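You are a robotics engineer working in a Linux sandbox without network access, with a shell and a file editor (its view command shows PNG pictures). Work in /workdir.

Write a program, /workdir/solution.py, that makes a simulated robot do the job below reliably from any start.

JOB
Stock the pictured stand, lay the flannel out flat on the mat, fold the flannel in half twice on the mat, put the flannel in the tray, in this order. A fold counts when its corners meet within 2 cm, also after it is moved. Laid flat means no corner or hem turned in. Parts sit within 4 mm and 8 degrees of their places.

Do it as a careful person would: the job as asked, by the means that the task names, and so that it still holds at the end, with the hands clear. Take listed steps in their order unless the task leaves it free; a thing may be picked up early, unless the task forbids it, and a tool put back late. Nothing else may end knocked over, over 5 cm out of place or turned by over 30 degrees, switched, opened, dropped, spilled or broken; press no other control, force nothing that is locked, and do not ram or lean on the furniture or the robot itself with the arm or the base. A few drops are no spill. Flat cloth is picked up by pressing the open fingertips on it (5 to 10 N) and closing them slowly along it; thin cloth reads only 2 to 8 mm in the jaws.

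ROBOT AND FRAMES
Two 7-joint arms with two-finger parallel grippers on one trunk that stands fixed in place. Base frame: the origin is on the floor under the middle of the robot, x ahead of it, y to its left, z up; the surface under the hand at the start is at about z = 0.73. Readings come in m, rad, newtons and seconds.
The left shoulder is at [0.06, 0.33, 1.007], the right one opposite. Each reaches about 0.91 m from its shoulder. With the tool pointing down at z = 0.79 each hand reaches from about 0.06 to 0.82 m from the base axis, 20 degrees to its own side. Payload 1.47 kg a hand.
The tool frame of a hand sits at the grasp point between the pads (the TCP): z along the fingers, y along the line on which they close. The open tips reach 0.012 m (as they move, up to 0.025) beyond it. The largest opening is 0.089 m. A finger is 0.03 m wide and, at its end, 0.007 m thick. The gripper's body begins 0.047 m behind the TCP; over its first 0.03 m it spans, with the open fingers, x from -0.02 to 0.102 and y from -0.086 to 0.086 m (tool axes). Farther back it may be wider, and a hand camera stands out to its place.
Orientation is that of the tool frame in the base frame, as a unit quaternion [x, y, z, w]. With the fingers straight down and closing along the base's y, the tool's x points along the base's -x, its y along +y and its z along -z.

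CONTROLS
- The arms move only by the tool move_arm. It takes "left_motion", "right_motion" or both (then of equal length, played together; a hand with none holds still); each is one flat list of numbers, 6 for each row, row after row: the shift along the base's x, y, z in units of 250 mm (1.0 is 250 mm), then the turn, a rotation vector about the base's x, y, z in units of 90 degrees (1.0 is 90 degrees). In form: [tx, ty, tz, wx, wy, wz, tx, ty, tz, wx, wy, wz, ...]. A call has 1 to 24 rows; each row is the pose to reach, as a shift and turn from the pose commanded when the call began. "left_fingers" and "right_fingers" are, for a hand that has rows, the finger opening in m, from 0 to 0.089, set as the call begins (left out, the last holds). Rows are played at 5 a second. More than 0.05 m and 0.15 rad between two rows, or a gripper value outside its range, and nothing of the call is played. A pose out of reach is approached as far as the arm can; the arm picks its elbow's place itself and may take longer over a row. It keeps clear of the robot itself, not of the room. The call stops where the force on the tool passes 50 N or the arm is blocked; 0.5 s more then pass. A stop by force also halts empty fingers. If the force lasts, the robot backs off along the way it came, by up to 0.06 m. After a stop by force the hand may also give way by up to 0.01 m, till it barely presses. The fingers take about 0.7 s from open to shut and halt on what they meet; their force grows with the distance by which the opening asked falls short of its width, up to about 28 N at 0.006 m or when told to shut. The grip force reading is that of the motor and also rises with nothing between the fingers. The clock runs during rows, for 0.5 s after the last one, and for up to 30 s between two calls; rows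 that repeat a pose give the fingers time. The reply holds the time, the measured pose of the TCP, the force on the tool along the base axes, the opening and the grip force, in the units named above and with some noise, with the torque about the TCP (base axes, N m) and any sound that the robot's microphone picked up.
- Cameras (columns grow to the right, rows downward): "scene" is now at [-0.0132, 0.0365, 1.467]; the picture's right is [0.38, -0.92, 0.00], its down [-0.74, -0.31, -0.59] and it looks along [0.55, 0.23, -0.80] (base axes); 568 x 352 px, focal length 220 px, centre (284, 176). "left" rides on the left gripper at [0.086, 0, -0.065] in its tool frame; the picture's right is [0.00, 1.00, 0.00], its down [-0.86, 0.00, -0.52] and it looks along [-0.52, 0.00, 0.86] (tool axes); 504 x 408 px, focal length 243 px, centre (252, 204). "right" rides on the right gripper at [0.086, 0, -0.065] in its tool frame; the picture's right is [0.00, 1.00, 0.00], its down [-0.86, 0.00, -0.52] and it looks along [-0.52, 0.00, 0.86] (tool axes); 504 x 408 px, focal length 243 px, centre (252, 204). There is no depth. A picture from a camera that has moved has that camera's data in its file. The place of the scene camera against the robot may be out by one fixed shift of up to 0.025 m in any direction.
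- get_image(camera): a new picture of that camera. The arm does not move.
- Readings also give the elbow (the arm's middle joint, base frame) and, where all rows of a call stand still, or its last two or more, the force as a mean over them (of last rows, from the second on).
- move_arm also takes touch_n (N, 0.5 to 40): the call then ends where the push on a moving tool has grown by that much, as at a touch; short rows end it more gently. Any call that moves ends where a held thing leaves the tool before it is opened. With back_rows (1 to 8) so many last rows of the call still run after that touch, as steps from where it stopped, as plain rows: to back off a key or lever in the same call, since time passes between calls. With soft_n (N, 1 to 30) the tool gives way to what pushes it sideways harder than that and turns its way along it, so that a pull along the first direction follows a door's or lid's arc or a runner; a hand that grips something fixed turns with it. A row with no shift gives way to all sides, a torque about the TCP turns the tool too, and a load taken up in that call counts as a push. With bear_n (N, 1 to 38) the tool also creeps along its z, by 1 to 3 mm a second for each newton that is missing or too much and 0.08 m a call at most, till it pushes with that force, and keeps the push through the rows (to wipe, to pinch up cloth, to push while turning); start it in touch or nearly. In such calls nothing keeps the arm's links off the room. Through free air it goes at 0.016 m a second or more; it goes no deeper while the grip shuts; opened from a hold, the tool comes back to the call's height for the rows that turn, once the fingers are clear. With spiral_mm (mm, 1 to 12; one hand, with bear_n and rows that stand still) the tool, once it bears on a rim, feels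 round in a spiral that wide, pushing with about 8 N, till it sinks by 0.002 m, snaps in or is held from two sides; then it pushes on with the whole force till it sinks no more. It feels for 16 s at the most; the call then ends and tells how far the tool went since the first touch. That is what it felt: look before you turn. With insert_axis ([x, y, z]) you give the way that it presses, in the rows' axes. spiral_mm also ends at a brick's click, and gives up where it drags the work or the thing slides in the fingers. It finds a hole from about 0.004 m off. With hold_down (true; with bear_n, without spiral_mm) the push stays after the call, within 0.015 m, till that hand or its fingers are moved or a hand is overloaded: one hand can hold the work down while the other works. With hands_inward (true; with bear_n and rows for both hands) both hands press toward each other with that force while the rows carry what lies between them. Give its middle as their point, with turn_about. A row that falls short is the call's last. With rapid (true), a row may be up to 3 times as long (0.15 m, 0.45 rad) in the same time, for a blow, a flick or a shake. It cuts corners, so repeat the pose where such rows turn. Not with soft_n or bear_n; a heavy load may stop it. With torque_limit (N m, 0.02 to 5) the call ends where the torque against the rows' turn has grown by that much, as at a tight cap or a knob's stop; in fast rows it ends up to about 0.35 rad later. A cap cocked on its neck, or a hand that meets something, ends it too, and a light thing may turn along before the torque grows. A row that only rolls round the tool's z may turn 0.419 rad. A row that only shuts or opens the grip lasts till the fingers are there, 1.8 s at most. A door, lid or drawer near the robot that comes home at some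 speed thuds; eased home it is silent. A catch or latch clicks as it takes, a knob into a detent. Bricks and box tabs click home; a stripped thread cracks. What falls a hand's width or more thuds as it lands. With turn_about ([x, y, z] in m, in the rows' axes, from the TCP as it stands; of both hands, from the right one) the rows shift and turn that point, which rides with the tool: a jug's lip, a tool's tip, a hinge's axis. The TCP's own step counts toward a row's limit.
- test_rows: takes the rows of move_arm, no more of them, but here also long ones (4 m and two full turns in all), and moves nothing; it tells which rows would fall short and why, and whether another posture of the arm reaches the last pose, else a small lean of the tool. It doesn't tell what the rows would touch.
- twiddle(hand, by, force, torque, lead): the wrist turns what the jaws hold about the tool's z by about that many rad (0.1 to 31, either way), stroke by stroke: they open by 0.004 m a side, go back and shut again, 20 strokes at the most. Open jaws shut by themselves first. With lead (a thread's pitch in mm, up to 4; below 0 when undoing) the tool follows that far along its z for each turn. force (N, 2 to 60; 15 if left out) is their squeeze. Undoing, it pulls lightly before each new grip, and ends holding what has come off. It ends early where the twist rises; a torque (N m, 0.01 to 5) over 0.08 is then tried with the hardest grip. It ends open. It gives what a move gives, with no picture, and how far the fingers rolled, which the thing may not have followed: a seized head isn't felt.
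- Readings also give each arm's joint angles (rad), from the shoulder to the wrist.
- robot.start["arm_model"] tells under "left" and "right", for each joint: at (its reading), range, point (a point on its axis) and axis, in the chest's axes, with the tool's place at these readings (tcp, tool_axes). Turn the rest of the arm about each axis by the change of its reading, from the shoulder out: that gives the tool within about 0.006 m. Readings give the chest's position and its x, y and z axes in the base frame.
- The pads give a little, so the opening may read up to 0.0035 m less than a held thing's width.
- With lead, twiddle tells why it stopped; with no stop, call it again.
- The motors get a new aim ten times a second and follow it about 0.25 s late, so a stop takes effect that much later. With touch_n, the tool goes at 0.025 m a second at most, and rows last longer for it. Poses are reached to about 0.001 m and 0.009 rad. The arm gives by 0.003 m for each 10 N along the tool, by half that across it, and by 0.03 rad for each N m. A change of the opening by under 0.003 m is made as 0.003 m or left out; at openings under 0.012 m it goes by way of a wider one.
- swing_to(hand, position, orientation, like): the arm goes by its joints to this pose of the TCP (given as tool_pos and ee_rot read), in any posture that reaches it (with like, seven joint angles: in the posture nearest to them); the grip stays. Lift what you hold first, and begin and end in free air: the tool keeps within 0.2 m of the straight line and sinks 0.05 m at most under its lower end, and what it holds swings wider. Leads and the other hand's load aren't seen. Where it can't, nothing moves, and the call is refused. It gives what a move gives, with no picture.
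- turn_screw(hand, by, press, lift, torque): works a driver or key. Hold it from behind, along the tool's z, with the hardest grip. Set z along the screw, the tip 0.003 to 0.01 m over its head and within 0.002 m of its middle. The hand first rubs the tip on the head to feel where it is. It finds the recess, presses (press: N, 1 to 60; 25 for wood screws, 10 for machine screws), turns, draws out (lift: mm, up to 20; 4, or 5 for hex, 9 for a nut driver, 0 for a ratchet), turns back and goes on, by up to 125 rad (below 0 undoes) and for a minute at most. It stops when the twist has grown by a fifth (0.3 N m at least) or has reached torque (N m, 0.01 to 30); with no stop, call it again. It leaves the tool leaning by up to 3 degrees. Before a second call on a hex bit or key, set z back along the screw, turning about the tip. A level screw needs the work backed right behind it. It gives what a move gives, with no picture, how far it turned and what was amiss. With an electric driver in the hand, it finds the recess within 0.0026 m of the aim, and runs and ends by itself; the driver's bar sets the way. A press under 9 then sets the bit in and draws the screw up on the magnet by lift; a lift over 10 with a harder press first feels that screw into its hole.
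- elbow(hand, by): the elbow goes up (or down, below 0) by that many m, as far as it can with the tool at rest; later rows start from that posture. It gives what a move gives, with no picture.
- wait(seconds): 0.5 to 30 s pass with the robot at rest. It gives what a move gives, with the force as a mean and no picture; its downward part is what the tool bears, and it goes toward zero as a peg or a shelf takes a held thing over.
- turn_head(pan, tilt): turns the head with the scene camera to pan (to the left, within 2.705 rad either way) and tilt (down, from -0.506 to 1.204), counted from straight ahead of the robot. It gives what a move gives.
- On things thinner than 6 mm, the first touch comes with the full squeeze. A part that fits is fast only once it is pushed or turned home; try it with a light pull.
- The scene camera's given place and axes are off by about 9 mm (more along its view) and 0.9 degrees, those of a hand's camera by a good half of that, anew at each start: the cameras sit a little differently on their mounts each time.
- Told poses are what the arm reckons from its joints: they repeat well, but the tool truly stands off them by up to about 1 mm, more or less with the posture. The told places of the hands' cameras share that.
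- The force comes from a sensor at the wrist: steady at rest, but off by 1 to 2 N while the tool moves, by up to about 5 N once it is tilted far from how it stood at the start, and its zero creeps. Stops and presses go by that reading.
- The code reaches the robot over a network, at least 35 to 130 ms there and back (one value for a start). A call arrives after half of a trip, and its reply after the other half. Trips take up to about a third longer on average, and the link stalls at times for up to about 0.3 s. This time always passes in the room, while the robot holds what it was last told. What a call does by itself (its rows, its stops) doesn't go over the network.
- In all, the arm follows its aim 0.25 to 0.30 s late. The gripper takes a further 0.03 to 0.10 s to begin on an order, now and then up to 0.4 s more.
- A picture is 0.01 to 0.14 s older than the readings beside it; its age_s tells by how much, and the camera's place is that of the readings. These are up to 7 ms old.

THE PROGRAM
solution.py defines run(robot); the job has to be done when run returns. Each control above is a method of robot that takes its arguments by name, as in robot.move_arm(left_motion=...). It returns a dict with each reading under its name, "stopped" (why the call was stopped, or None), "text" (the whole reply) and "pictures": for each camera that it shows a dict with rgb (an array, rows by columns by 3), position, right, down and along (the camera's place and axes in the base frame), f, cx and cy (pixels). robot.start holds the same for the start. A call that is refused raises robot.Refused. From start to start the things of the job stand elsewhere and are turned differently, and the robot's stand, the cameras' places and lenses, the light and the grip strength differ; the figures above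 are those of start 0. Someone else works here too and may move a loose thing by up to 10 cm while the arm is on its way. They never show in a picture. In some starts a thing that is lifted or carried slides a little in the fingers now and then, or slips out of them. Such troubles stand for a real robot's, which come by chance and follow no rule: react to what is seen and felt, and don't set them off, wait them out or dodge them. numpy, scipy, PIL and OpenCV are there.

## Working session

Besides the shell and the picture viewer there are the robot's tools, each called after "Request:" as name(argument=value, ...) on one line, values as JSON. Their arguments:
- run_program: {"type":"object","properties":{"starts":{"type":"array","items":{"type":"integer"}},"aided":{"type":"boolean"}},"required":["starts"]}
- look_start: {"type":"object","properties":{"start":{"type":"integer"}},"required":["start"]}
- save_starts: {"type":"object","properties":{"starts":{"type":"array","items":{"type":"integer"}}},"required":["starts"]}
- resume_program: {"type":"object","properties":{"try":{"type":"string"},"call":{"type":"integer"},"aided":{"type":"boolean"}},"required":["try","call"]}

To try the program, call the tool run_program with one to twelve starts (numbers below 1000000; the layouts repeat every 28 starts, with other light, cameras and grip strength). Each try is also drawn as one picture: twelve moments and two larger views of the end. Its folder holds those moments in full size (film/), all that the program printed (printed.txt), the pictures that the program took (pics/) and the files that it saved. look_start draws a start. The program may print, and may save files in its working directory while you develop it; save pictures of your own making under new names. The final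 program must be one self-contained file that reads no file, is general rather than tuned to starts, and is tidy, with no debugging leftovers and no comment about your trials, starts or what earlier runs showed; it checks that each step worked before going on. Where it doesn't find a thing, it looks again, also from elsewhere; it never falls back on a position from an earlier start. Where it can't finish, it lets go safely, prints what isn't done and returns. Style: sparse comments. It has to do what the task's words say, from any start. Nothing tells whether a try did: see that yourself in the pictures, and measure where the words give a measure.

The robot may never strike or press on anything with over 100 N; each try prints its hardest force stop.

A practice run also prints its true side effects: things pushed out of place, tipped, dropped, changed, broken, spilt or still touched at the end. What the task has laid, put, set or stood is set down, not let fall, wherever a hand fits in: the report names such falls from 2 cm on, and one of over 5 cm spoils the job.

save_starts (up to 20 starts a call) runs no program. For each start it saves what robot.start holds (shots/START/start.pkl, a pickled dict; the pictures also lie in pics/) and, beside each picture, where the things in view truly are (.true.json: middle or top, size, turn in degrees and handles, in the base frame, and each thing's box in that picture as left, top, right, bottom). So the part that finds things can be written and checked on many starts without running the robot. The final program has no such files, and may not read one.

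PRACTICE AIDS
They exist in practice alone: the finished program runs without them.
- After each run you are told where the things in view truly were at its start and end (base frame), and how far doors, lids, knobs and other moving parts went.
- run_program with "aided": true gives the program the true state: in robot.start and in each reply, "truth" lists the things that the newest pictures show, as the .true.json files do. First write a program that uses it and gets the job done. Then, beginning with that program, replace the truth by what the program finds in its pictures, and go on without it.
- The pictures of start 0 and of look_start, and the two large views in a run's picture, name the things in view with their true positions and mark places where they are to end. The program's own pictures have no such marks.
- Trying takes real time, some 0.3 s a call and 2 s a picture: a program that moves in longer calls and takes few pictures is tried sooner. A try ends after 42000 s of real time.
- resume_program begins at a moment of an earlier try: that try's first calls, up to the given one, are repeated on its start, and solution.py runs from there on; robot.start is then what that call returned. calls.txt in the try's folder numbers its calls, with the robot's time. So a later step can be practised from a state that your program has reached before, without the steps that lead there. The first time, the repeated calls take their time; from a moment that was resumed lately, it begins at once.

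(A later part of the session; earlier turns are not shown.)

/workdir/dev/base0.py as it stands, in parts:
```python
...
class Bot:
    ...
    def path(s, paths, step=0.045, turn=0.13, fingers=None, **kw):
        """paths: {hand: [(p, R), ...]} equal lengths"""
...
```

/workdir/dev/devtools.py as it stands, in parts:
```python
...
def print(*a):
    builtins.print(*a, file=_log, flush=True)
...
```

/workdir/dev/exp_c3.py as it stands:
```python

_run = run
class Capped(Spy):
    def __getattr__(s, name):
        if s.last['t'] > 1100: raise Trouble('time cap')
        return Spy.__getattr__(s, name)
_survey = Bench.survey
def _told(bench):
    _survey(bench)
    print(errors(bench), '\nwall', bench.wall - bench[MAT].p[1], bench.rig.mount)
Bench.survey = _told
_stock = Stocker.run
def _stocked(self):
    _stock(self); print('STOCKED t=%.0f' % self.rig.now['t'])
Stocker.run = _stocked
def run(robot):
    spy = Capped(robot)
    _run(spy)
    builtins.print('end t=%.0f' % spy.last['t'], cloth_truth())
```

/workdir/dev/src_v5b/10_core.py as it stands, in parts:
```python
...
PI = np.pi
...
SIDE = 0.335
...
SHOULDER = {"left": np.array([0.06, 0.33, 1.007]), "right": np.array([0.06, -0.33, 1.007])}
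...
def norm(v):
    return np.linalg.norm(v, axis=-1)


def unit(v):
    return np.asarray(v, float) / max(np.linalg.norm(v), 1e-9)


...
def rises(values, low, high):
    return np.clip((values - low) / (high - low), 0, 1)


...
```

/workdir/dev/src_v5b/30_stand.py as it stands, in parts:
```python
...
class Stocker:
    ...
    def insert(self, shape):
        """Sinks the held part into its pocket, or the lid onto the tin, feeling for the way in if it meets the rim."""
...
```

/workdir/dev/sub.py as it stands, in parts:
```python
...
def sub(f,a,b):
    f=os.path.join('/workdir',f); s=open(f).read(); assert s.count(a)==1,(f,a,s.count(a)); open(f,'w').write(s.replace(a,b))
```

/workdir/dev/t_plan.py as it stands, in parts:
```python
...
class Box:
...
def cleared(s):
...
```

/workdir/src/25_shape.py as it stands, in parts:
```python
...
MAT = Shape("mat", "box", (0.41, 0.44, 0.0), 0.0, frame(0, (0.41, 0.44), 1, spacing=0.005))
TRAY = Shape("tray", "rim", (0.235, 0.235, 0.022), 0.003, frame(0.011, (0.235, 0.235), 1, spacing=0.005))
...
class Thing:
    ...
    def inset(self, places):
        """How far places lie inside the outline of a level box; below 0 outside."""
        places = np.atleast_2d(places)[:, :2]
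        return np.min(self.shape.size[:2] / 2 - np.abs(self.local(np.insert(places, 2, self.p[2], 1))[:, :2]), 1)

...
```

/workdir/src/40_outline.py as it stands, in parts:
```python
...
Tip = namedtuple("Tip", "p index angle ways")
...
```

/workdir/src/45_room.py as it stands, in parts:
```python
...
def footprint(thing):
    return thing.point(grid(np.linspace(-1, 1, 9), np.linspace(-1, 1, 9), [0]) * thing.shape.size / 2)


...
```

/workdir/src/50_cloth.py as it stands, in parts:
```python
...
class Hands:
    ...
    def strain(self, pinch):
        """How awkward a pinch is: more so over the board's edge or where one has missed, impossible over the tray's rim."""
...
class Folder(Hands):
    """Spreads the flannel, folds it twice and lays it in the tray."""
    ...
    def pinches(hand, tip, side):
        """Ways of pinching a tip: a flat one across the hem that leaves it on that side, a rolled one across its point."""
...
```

```bash
cd /workdir && sed -n 275,330p src/50_cloth.py; python3 dev/t_plan.py 0 4 7 10 11 19 1 2
```

```text
    def look(self, height=0.42, top=HEM.top):
        """The outline from above; where it is cut off or missing, the hand looks again from elsewhere."""
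        bench, place, found = self.bench, self.place, []
        hand = "left" if place[1] > 0.03 else "right"
        bench.park(other_hand(hand))
        bench.unwind(hand)
        for attempt, shift in enumerate([(0, 0), (0, 0), (0.05, -0.15), (-0.1, 0.15), (0.1, 0.1), (-0.1, -0.1)]):
            view = bench.view_of(hand, place, height + 0.02 * min(attempt, 3), -PI / 2, 0.12)
            outline = Outline(view, place, 0.9, bench.support(place) - TABLE + top)
            found += [outline] * bool(outline.found)
            if outline.whole and (norm(outline.middle - place) < 0.07 or attempt > 0):
                break
            place, height = outline.middle if outline.found else bench[MAT].p[:2] + shift, 0.42
            if outline.found and not outline.whole:
                place = place + 0.025 * (attempt + 1) * unit(outline.points[~outline.seen].mean(0) - place)
        if not found:
            raise Trouble("the flannel was not found")
        outline = found[-1] if found[-1].whole else max(found, key=lambda outline: outline.area)
        self.place = outline.middle
        dbg("outline %.3f uneven %.1f" % (outline.area / SIDE ** 2, 1000 * outline.unevenness()), outline.size, cloth_truth(), "fill %.3f" % (outline.area / outline.size.prod()), outline.whole)
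        return outline

    def spot(self, toward, length, width, run_up):
        """A handy place on the mat for a rectangle that is laid along a heading, clear of other things and with room for the run-up."""
        bench, options = self.bench, []
        rim = np.array([vec(place * [length, width] / 2, 0.008) for place in grid(*[np.linspace(-1, 1, 11)] * 2) if np.abs(place).max() > 0.99])
        touchdown = grid([-length / 2 - run_up], np.linspace(-width, width, 11) / 2, [0])
        leeway = MAT.size[:2] / 2 - turned(toward).apply(rim).max(0)[:2]
        for x, y, turn in grid(np.linspace(-leeway[0], leeway[0], 17), np.linspace(-leeway[1], leeway[1], 23), (-0.1, -0.05, 0, 0.05, 0.1)):
            middle = bench[MAT].p + [x, y, 0]
            points, line = (turned(toward + turn).apply(part) + middle for part in (rim, touchdown))
            rooms = vec(bench[MAT].inset(points).min() + 0.006, -bench[TRAY].inset(points).max() - 0.02, 0.003 - bench[BOARD].inset(points).max(),
                        bench[STAND].distance(points).min(), bench[LEAFLET].distance(points).min() - 0.04)
            short = max(0, bench[TRAY].inset(line).max() + 0.005, bench[LEAFLET].inset(line).max() + 0.005)
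            handiness = 2 * np.abs(middle[:2] - self.HANDY).sum() + 0.5 * abs(turn) + 10 * max(0, middle[1] - 0.3)
            options.append((np.exp(-rooms / 0.012).sum() + handiness + 6 * short, Spot(middle[:2], heading(toward + turn), max(0.03, run_up - short))))
        return min(options, key=lambda option: option[0])[1]

    # ---- laying it out flat

    @staticmethod
    def pinches(hand, tip, side):
        """Ways of pinching a tip: a flat one across the hem that leaves it on that side, a rolled one across its point."""
        rolled = 1 - rises(tip.angle, 0.9, 1.3)
        for (twist, inset), flip in itertools.product(((0, 0), (0.4, 0), (-0.4, 0), (0.8, 0), (1.2, 0), (0, 0.009), (0, 0.022)), (0, PI)):
            along = heading(angle_of(tip.ways[side]) + side * (rolled * tip.angle / 2 + twist))
            flat = Pinch.across(hand, tip.p, along, side * left_of(along), HEM, flip, inset)
            share = max(rolled, rises(twist, 0.2, 0.8))
            offset = (1 - share) * flat.offset + share * 0.022 * unit(tip.ways[1] + tip.ways[-1])
            cost = 0.1 * (flip != 0) + 1.2 * abs(twist) + 45 * inset
            yield flat._replace(offset=offset, cost=cost).with_bite(drift=HEM.drift * (share < 0.5))

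    @staticmethod
    def laying(pair, spot, span):
        """The stops that trail the hanging flannel onto the mat, from its far side toward the robot."""
 0 | [0.5  0.23] -0.00 in 0.033 r0.08 | lay 0.57 | flip inf 0.0 | vp 111 | f1 0.00 [0.5 0.2] r0.11 | f2 0.01 [0.42 0.16] r0.11 | ev 0.01 [0.42 0.16] r0.11 | st 0.01 [ 0.45 -0.13] r0.08 0.5 2s
 4 | [0.5  0.26] -0.00 in 0.033 r0.08 | lay 0.70 | flip inf 0.0 | vp 111 | f1 0.00 [0.5  0.23] r0.11 | f2 0.04 [0.42 0.18] r0.11 | ev 0.04 [0.42 0.18] r0.11 | st 0.01 [ 0.5  -0.08] r0.08 0.4 2s
 7 | [0.45 0.3 ] -0.00 in 0.037 r0.08 | lay 0.56 | flip inf 0.0 | vp 111 | f1 0.30 [0.45 0.27] r0.11 | f2 0.04 [0.39 0.22] r0.11 | ev 0.04 [0.39 0.22] r0.11 | st 0.00 [ 0.4  -0.06] r0.08 0.4 2s
10 | [0.5 0.3] -0.00 in 0.037 r0.08 | lay 1.06 | flip inf 0.0 | vp 111 | f1 0.30 [0.5  0.27] r0.11 | f2 0.09 [0.42 0.22] r0.11 | ev 0.07 [0.42 0.22] r0.11 | st 0.00 [ 0.47 -0.05] r0.08 0.4 2s
11 | [0.43 0.31] -0.00 in 0.014 r0.06 | lay 0.49 | flip inf 0.0 | vp 111 | f1 0.50 [0.44 0.3 ] r0.11 | f2 0.07 [0.39 0.25] r0.11 | ev 0.07 [0.39 0.25] r0.11 | st 0.00 [ 0.47 -0.02] r0.08 0.4 2s
19 | [0.43 0.33] -0.00 in 0.014 r0.08 | lay 0.65 | flip inf 0.0 | vp 111 | f1 0.53 [0.45 0.3 ] r0.07 | f2 0.16 [0.39 0.28] r0.11 | ev 0.12 [0.39 0.28] r0.11 | st 0.00 [0.41 0.02] r0.08 0.4 2s
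 1 | [0.45 0.21] -0.00 in 0.033 r0.08 | lay 0.29 | flip 0.0 0.0 | vp 110 | f1 0.00 [0.45 0.21] r0.11 | f2 0.00 [0.39 0.16] r0.11 | ev 0.00 [0.39 0.16] r0.11 | st 0.00 [ 0.41 -0.12] r0.08 0.4 1s
 2 | [0.45 0.21] -0.00 in 0.037 r0.08 | lay 0.32 | flip 0.0 0.0 | vp 110 | f1 0.00 [0.45 0.18] r0.11 | f2 0.00 [0.39 0.16] r0.11 | ev 0.00 [0.39 0.16] r0.11 | st 0.00 [ 0.44 -0.14] r0.08 0.4 1s
```

```bash
cd /workdir && cat src/10_core.py | sed -n 1,140p; cat > dev/t_reach.py <<'E'
import sys; sys.path.insert(0,'/workdir/dev')
from t_plan import *
for s in (0,4,7,10,11,19):
    b=cleared(s); f=Folder(b); m0=b[MAT].p[:2]
    builtins.print('layout',s,'mat',m0.round(3),'tray',b[TRAY].p.round(3), 'tray inset', b[MAT].inset(footprint(b[TRAY])).max().round(3))
    for dy in (0,-.02,-.035,-.05):
        row=[]
        for dx in (0,-.01,-.02,-.03):
            o=Box(m0+[dx,dy],0,SIDE,SIDE); C=o.box
            tips=[Tip(C[k],0,PI/2,{1:unit(C[(k+1)%4]-C[k]),-1:unit(C[k-1]-C[k])}) for k in range(4)]
            row.append('%.1f(%.3f)'%(min(f.strain(p) for p in f.pinches('right',tips[2],1)), norm(C[2]-SHOULDER['right'][:2])))
        builtins.print('  dy',dy,row)
E
python3 dev/t_reach.py
```

```text
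"""Stocks the polishing stand, then spreads the flannel, folds it twice and lays it in the tray."""
import contextlib
import copy
import itertools
from collections import namedtuple
from functools import cached_property, lru_cache

import cv2
import numpy as np
from scipy import ndimage
from scipy.optimize import least_squares
from scipy.spatial import cKDTree
from scipy.spatial.transform import Rotation as Rot

PI = np.pi
UP = np.array([0.0, 0.0, 1.0])
TABLE = 0.73
BOARD_TOP = TABLE + 0.01
TRAY_FLOOR = TABLE + 0.004
SIDE = 0.335
OPEN = 0.089
HANDS = ("left", "right")
SHOULDER = {"left": np.array([0.06, 0.33, 1.007]), "right": np.array([0.06, -0.33, 1.007])}
CAMERA_MOUNT = np.array([0.086, 0.0, -0.065])
CAMERA_AXES = np.array([[0, 1, 0], [-0.855, 0, -0.519], [-0.519, 0, 0.855]]).T
POINTING_DOWN = Rot.from_quat([0, 1, 0, 0])


class Trouble(Exception):
    """A step could not be done."""


def vec(*parts):
    return np.hstack(parts).astype(float)


def norm(v):
    return np.linalg.norm(v, axis=-1)


def unit(v):
    return np.asarray(v, float) / max(np.linalg.norm(v), 1e-9)


def heading(angle):
    return np.array([np.cos(angle), np.sin(angle)])


def angle_of(v):
    return np.arctan2(v[1], v[0])


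def left_of(v):
    return np.array([-v[1], v[0]])


def wrap(angle, about=0.0, period=2 * PI):
    return (angle - about + period / 2) % period - period / 2 + about


def turned(yaw):
    return Rot.from_rotvec(yaw * UP)


def rises(values, low, high):
    return np.clip((values - low) / (high - low), 0, 1)


def grid(*axes):
    return np.array(list(itertools.product(*axes)), float)


# ---------------------------------------------------------------- the hands

def tip_reach(gap):
    """How far the fingertips stand beyond the TCP; they swing on an arc."""
    return float(np.interp(gap, [0, 0.02, 0.035, 0.05, 0.07, OPEN], [0.0255, 0.0257, 0.025, 0.0235, 0.019, 0.012]))


def finger_points(gap, side, reach):
    return np.vstack([grid((-0.015, 0, 0.015), side * (gap / 2 + vec(0, 0.007 + 0.45 * back)), [reach - back])
                      for back in np.linspace(0, reach + 0.047, 7)])


@lru_cache(maxsize=None)
def hand_points(gap, shut_to):
    """Points all over a hand whose fingers close from one opening to another."""
    body = grid(np.linspace(-0.02, 0.02, 3), np.linspace(-0.086, 0.086, 9), (-0.047, -0.077))
    camera = grid(np.linspace(0.04, 0.102, 4), np.linspace(-0.03, 0.03, 4), (-0.047, -0.09))
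    wrist = np.array([vec((0.052 if z < 0.2 else 0.06) * heading(a), -z) for a in np.arange(12) * PI / 6 for z in np.arange(0.09, 0.42, 0.04)])
    return np.vstack([body, camera, wrist] + [finger_points(gap, side, tip_reach(shut_to)) for side in (-1, 1)])


class Pose:
    """A tool pose: place, yaw (not wrapped) and lean (the level way in which the fingers point, in rad)."""

    def __init__(self, p, yaw, lean=(0.0, 0.0)):
        self.p, self.yaw, self.lean = np.array(p, float), float(yaw), np.array(lean, float)

    @staticmethod
    def of(p, rot, near_yaw):
        z = rot.apply(UP)
        lean = unit(z[:2]) * np.arctan2(norm(z[:2]), -z[2])
        x = (Pose.tilt(lean).inv() * rot).apply([1, 0, 0])
        return Pose(p, wrap(angle_of(-x), near_yaw), lean)

    @staticmethod
    def tilt(lean):
        return Rot.from_rotvec([lean[1], -lean[0], 0.0])

    @staticmethod
    def by_point(place, yaw, lean=(0.0, 0.0), point=(0.0, 0.0, 0.0255)):
        """The pose that brings a point of the tool (the shut fingertips, if none is named) to a place."""
        pose = Pose(place, yaw, lean)
        return pose.moved(-pose.rot.apply(point))

    @cached_property
    def rot(self):
        return Pose.tilt(self.lean) * turned(self.yaw) * POINTING_DOWN

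    def point(self, local):
        return self.p + self.rot.apply(local)

    def moved(self, shift):
        return Pose(self.p + shift, self.yaw, self.lean)

    def at_height(self, z):
        return Pose(vec(self.p[:2], z), self.yaw, self.lean)

    def backed(self, distance):
        return Pose(self.point(-distance * UP), self.yaw, self.lean)

    def toward(self, other, share):
        return Pose(self.p + share * (other.p - self.p), self.yaw + share * (other.yaw - self.yaw),
                    self.lean + share * (other.lean - self.lean))


def azimuth(hand, p):
    return angle_of(np.asarray(p)[:2] - SHOULDER[hand][:2])

layout 0 mat [0.5   0.245] tray [ 0.451 -0.131  0.741] tray inset -0.033
  dy 0 ['inf(0.732)', 'inf(0.723)', 'inf(0.715)', '0.5(0.707)']
  dy -0.02 ['inf(0.721)', '1.0(0.712)', '0.1(0.704)', '0.0(0.695)']
  dy -0.035 ['1.1(0.713)', '0.1(0.704)', '0.0(0.696)', '0.0(0.687)']
  dy -0.05 ['0.1(0.705)', '0.0(0.696)', '0.0(0.688)', '0.0(0.679)']
layout 4 mat [0.5   0.245] tray [ 0.496 -0.081  0.741] tray inset 0.012
  dy 0 ['inf(0.732)', 'inf(0.723)', 'inf(0.715)', '0.5(0.707)']
  dy -0.02 ['inf(0.721)', '1.0(0.712)', '0.1(0.704)', '0.0(0.695)']
  dy -0.035 ['1.1(0.713)', '0.1(0.704)', '0.0(0.696)', '0.0(0.687)']
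  dy -0.05 ['0.1(0.705)', '0.5(0.696)', '0.8(0.688)', '1.0(0.679)']
layout 7 mat [0.45  0.295] tray [ 0.398 -0.06   0.741] tray inset -0.005
  dy 0 ['inf(0.721)', 'inf(0.713)', '0.5(0.706)', '0.0(0.698)']
  dy -0.02 ['0.7(0.709)', '0.0(0.701)', '0.0(0.693)', '0.0(0.685)']
  dy -0.035 ['0.0(0.700)', '0.0(0.692)', '0.0(0.684)', '0.0(0.676)']
  dy -0.05 ['0.0(0.691)', '0.0(0.683)', '0.0(0.675)', '0.0(0.667)']
layout 10 mat [0.5   0.295] tray [ 0.469 -0.051  0.741] tray inset -0.001
  dy 0 ['inf(0.761)', 'inf(0.753)', 'inf(0.745)', 'inf(0.737)']
  dy -0.02 ['inf(0.749)', 'inf(0.741)', 'inf(0.733)', 'inf(0.725)']
  dy -0.035 ['inf(0.740)', 'inf(0.732)', 'inf(0.724)', 'inf(0.716)']
  dy -0.05 ['inf(0.732)', 'inf(0.723)', 'inf(0.715)', '0.5(0.707)']
layout 11 mat [0.45  0.295] tray [ 0.47  -0.022  0.741] tray inset 0.023
  dy 0 ['inf(0.721)', 'inf(0.713)', '0.5(0.706)', '0.0(0.698)']
  dy -0.02 ['inf(0.709)', '0.9(0.701)', '0.0(0.693)', '0.0(0.685)']
  dy -0.035 ['0.8(0.700)', '0.5(0.692)', '1.0(0.684)', '1.0(0.676)']
  dy -0.05 ['inf(0.691)', 'inf(0.683)', 'inf(0.675)', 'inf(0.667)']
layout 19 mat [0.45  0.295] tray [0.406 0.019 0.741] tray inset 0.063
  dy 0 ['inf(0.721)', 'inf(0.713)', '0.5(0.706)', '0.0(0.698)']
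  dy -0.02 ['0.7(0.709)', '0.0(0.701)', '0.0(0.693)', '0.0(0.685)']
  dy -0.035 ['0.0(0.700)', '0.0(0.692)', '0.0(0.684)', '0.0(0.676)']
  dy -0.05 ['0.0(0.691)', '0.0(0.683)', '0.0(0.675)', '0.0(0.667)']
```

```bash
cd /workdir && cat dev/sub.py && python3 - <<'E'
import sys; sys.path.insert(0,'dev')
from sub import sub
sub('src/50_cloth.py','''            handiness = 2 * np.abs(middle[:2] - self.HANDY).sum() + 0.5 * abs(turn) + 10 * max(0, middle[1] - 0.3)
''','''            far_corner = rises(norm((points[10] - SHOULDER["right"])[:2]), 0.685, 0.703) if length == SIDE else 0
            handiness = 2 * np.abs(middle[:2] - self.HANDY).sum() + 0.5 * abs(turn) + 10 * max(0, middle[1] - 0.3) + 0.5 * far_corner
''')
E
python3 dev/t_plan.py
```

```text
import os
def sub(f,a,b):
    f=os.path.join('/workdir',f); s=open(f).read(); assert s.count(a)==1,(f,a,s.count(a)); open(f,'w').write(s.replace(a,b))
 0 | [0.48 0.21] -0.05 in 0.011 r0.08 | lay 0.45 | flip 0.0 0.0 | vp 110 | f1 0.00 [0.5 0.2] r0.11 | f2 0.01 [0.42 0.16] r0.11 | ev 0.01 [0.42 0.16] r0.11 | st 0.01 [ 0.45 -0.13] r0.08 0.6 2s
 1 | [0.45 0.21] -0.00 in 0.033 r0.08 | lay 0.29 | flip 0.0 0.0 | vp 110 | f1 0.00 [0.45 0.21] r0.11 | f2 0.00 [0.39 0.16] r0.11 | ev 0.00 [0.39 0.16] r0.11 | st 0.00 [ 0.41 -0.12] r0.08 0.5 2s
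 2 | [0.45 0.21] -0.00 in 0.037 r0.08 | lay 0.32 | flip 0.0 0.0 | vp 110 | f1 0.00 [0.45 0.18] r0.11 | f2 0.00 [0.39 0.16] r0.11 | ev 0.00 [0.39 0.16] r0.11 | st 0.00 [ 0.44 -0.14] r0.08 0.4 2s
 3 | [0.42 0.2 ] -0.00 in 0.005 r0.04 | lay 0.09 | flip 1.1 0.0 | vp 110 | f1 0.68 [0.42 0.17] r0.11 | f2 0.00 [0.39 0.16] r0.11 | ev 0.00 [0.39 0.16] r0.11 | st 0.00 [ 0.37 -0.15] r0.08 0.4 2s
 4 | [0.5  0.26] -0.00 in 0.033 r0.08 | lay 0.70 | flip inf 0.0 | vp 111 | f1 0.00 [0.5  0.23] r0.11 | f2 0.04 [0.42 0.18] r0.11 | ev 0.04 [0.42 0.18] r0.11 | st 0.01 [ 0.5  -0.08] r0.08 0.4 2s
 5 | [0.44 0.2 ] -0.00 in 0.028 r0.08 | lay 0.20 | flip 0.0 0.0 | vp 110 | f1 0.00 [0.45 0.17] r0.11 | f2 0.00 [0.39 0.16] r0.11 | ev 0.00 [0.39 0.16] r0.11 | st 0.04 [ 0.4  -0.18] r0.08 0.4 2s
 6 | [0.45 0.2 ] -0.00 in 0.037 r0.08 | lay 0.32 | flip 0.0 0.0 | vp 110 | f1 0.00 [0.45 0.17] r0.11 | f2 0.00 [0.39 0.16] r0.11 | ev 0.00 [0.39 0.16] r0.11 | st 0.00 [ 0.42 -0.15] r0.08 0.4 2s
 7 | [0.44 0.29] -0.10 in 0.012 r0.08 | lay 0.41 | flip 0.0 0.0 | vp 111 | f1 0.30 [0.45 0.27] r0.11 | f2 0.04 [0.39 0.22] r0.11 | ev 0.04 [0.39 0.22] r0.11 | st 0.00 [ 0.4  -0.06] r0.08 0.4 2s
 8 | [0.45 0.25] -0.05 in 0.029 r0.08 | lay 0.41 | flip 0.0 0.0 | vp 111 | f1 0.00 [0.45 0.23] r0.11 | f2 0.01 [0.39 0.2 ] r0.11 | ev 0.01 [0.39 0.2 ] r0.11 | st 0.01 [ 0.46 -0.1 ] r0.08 0.5 2s
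 9 | [0.43 0.19] -0.00 in 0.019 r0.07 | lay 0.16 | flip 0.0 0.0 | vp 110 | f1 0.19 [0.44 0.16] r0.11 | f2 0.00 [0.39 0.16] r0.11 | ev 0.00 [0.39 0.16] r0.11 | st 0.00 [ 0.41 -0.16] r0.08 0.7 2s
10 | [0.5 0.3] -0.00 in 0.037 r0.08 | lay 1.06 | flip inf 0.0 | vp 111 | f1 0.30 [0.5  0.27] r0.11 | f2 0.09 [0.42 0.22] r0.11 | ev 0.07 [0.42 0.22] r0.11 | st 0.00 [ 0.47 -0.05] r0.08 0.4 2s
11 | [0.43 0.31] -0.00 in 0.014 r0.06 | lay 0.49 | flip inf 0.0 | vp 111 | f1 0.50 [0.44 0.3 ] r0.11 | f2 0.07 [0.39 0.25] r0.11 | ev 0.07 [0.39 0.25] r0.11 | st 0.00 [ 0.47 -0.02] r0.08 0.6 2s
12 | [0.44 0.22] -0.00 in 0.028 r0.08 | lay 0.29 | flip 0.0 0.0 | vp 110 | f1 0.00 [0.45 0.21] r0.11 | f2 0.00 [0.39 0.16] r0.11 | ev 0.00 [0.39 0.16] r0.11 | st 0.00 [ 0.44 -0.11] r0.08 0.4 2s
13 | [0.43 0.18] -0.00 in 0.014 r0.06 | lay 0.12 | flip 0.0 0.0 | vp 110 | f1 0.34 [0.43 0.16] r0.11 | f2 0.00 [0.39 0.16] r0.11 | ev 0.00 [0.39 0.16] r0.11 | st 0.00 [ 0.4  -0.18] r0.08 0.4 2s
14 | [0.42 0.28] -0.00 in 0.005 r0.08 | lay 0.38 | flip 0.0 0.0 | vp 111 | f1 0.42 [0.44 0.28] r0.11 | f2 0.07 [0.39 0.23] r0.11 | ev 0.07 [0.39 0.23] r0.11 | st 0.00 [ 0.38 -0.04] r0.08 0.4 2s
15 | [0.45 0.18] -0.00 in 0.037 r0.08 | lay 0.20 | flip 0.0 0.0 | vp 110 | f1 0.00 [0.45 0.16] r0.11 | f2 0.00 [0.39 0.16] r0.11 | ev 0.00 [0.39 0.16] r0.11 | st 0.00 [ 0.37 -0.18] r0.08 0.4 2s
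16 | [0.43 0.21] -0.00 in 0.014 r0.07 | lay 0.19 | flip 0.0 0.0 | vp 110 | f1 0.00 [0.43 0.2 ] r0.11 | f2 0.00 [0.39 0.16] r0.11 | ev 0.00 [0.39 0.16] r0.11 | st 0.00 [ 0.4  -0.13] r0.08 0.4 2s
17 | [0.45 0.2 ] -0.00 in 0.033 r0.08 | lay 0.26 | flip 0.0 0.0 | vp 110 | f1 0.00 [0.45 0.17] r0.11 | f2 0.00 [0.39 0.16] r0.11 | ev 0.00 [0.39 0.16] r0.11 | st 0.00 [ 0.41 -0.15] r0.08 0.4 2s
18 | [0.44 0.22] -0.00 in 0.023 r0.08 | lay 0.29 | flip 0.0 0.0 | vp 111 | f1 0.00 [0.45 0.22] r0.11 | f2 0.01 [0.39 0.17] r0.11 | ev 0.01 [0.39 0.17] r0.11 | st 0.01 [ 0.47 -0.1 ] r0.08 0.4 2s
19 | [0.43 0.33] -0.00 in 0.014 r0.08 | lay 0.65 | flip inf 0.0 | vp 111 | f1 0.53 [0.45 0.3 ] r0.07 | f2 0.16 [0.39 0.28] r0.11 | ev 0.12 [0.39 0.28] r0.11 | st 0.00 [0.41 0.02] r0.08 0.4 2s
20 | [0.45 0.21] -0.00 in 0.033 r0.08 | lay 0.29 | flip 0.0 0.0 | vp 110 | f1 0.00 [0.45 0.18] r0.11 | f2 0.00 [0.39 0.16] r0.11 | ev 0.00 [0.39 0.16] r0.11 | st 0.00 [ 0.43 -0.14] r0.08 0.4 2s
21 | [0.43 0.23] -0.00 in 0.014 r0.08 | lay 0.29 | flip 0.0 0.0 | vp 111 | f1 0.00 [0.45 0.23] r0.11 | f2 0.01 [0.39 0.18] r0.11 | ev 0.01 [0.39 0.18] r0.11 | st 0.00 [ 0.37 -0.09] r0.08 0.4 2s
22 | [0.42 0.14] -0.00 in 0.009 r0.08 | lay 0.10 | flip 0.0 0.0 | vp 110 | f1 0.00 [0.44 0.16] r0.11 | f2 0.00 [0.39 0.16] r0.11 | ev 0.00 [0.39 0.16] r0.11 | st 0.00 [ 0.42 -0.17] r0.08 0.4 2s
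23 | [0.44 0.23] -0.00 in 0.019 r0.08 | lay 0.29 | flip 0.0 0.0 | vp 111 | f1 0.00 [0.45 0.22] r0.11 | f2 0.01 [0.39 0.17] r0.11 | ev 0.01 [0.39 0.17] r0.11 | st 0.00 [ 0.4  -0.12] r0.08 0.4 2s
24 | [0.43 0.22] -0.00 in 0.019 r0.07 | lay 0.26 | flip 0.0 0.0 | vp 111 | f1 0.00 [0.44 0.21] r0.11 | f2 0.00 [0.39 0.16] r0.11 | ev 0.00 [0.39 0.16] r0.11 | st 0.00 [ 0.42 -0.12] r0.08 0.4 2s
25 | [0.43 0.22] -0.00 in 0.019 r0.08 | lay 0.26 | flip 0.0 0.4 | vp 110 | f1 0.00 [0.45 0.22] r0.11 | f2 0.01 [0.39 0.17] r0.11 | ev 0.01 [0.39 0.17] r0.11 | st 0.00 [ 0.42 -0.1 ] r0.08 0.4 2s
26 | [0.45 0.2 ] -0.00 in 0.037 r0.08 | lay 0.29 | flip 0.0 0.0 | vp 110 | f1 0.00 [0.45 0.17] r0.11 | f2 0.00 [0.39 0.16] r0.11 | ev 0.00 [0.39 0.16] r0.11 | st 0.07 [ 0.4  -0.18] r0.08 0.4 2s
27 | [0.42 0.24] -0.00 in 0.009 r0.05 | lay 0.19 | flip 0.0 0.0 | vp 111 | f1 0.42 [0.43 0.24] r0.11 | f2 0.01 [0.39 0.2 ] r0.11 | ev 0.01 [0.39 0.2 ] r0.11 | st 0.00 [ 0.38 -0.08] r0.08 0.4 2s
```

```bash
cd /workdir && python3 - <<'E'
import sys; sys.path.insert(0,'dev')
from sub import sub
sub('src/50_cloth.py','''            far_corner = rises(norm((points[10] - SHOULDER["right"])[:2]), 0.685, 0.703) if length == SIDE else 0
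            handiness = 2 * np.abs(middle[:2] - self.HANDY).sum() + 0.5 * abs(turn) + 10 * max(0, middle[1] - 0.3) + 0.5 * far_corner
''','''            far_right = points[np.argmax(points @ [1, -1, 0])]
            stretch = rises(norm((far_right - SHOULDER["right"])[:2]), 0.685, 0.703) * (length == SIDE)
            handiness = 2 * np.abs(middle[:2] - self.HANDY).sum() + 0.5 * (abs(turn) + stretch) + 10 * max(0, middle[1] - 0.3)
''')
sub('dev/exp_c3.py','1100','1200')
E
python3 dev/t_plan.py 0 7 && python3 dev/t_mock.py | tail -8 && dev/build.sh dev/exp_c3.py && cp -r src dev/src_v6
```

```text
 0 | [0.48 0.21] -0.05 in 0.011 r0.08 | lay 0.45 | flip 0.0 0.0 | vp 110 | f1 0.00 [0.5 0.2] r0.11 | f2 0.01 [0.42 0.16] r0.11 | ev 0.01 [0.42 0.16] r0.11 | st 0.01 [ 0.45 -0.13] r0.08 0.7 3s
 7 | [0.44 0.29] -0.10 in 0.012 r0.08 | lay 0.41 | flip 0.0 0.0 | vp 111 | f1 0.30 [0.45 0.27] r0.11 | f2 0.04 [0.39 0.22] r0.11 | ev 0.04 [0.39 0.22] r0.11 | st 0.00 [ 0.4  -0.06] r0.08 0.8 2s
plan 0.12 Spot(middle=array([0.3742, 0.1702]), way=array([-1.,  0.]), run_up=0.11) [(array([0.2925, 0.2575]), np.float64(-1.68)), (array([0.2746, 0.0902]), np.float64(-4.82))]
  shut [0.004, 0.004]
pinch True ['left', 'right'] [0.004, 0.004]
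outline 0.257 uneven 249.0 [0.1708 0.1722]  fill 0.980 True
STEP bring the flannel's corners together -> 4 t=1292
plan 12 Spot(middle=array([ 0.399, -0.114]), way=array([-0.9877, -0.1564]), run_up=0.08) None
out of pictures
cpu 6.011175155639648
```

```bash
cd /workdir && ls runs | tail -5 && tail -22 solution.py
```

```text
048_start327
048_start330
048_start331
048_start333
048_start335
    if not t: return ''
    c = np.array(t['own_corners']); k = np.argmin(norm(c[:, :2] - p))
    return 'c%d%s' % (k, np.round((c[k] - vec(p, TABLE)) * 1000).astype(int).tolist())

_run = run
class Capped(Spy):
    def __getattr__(s, name):
        if s.last['t'] > 1200: raise Trouble('time cap')
        return Spy.__getattr__(s, name)
_survey = Bench.survey
def _told(bench):
    _survey(bench)
    print(errors(bench), '\nwall', bench.wall - bench[MAT].p[1], bench.rig.mount)
Bench.survey = _told
_stock = Stocker.run
def _stocked(self):
    _stock(self); print('STOCKED t=%.0f' % self.rig.now['t'])
Stocker.run = _stocked
def run(robot):
    spy = Capped(robot)
    _run(spy)
    builtins.print('end t=%.0f' % spy.last['t'], cloth_truth())
```

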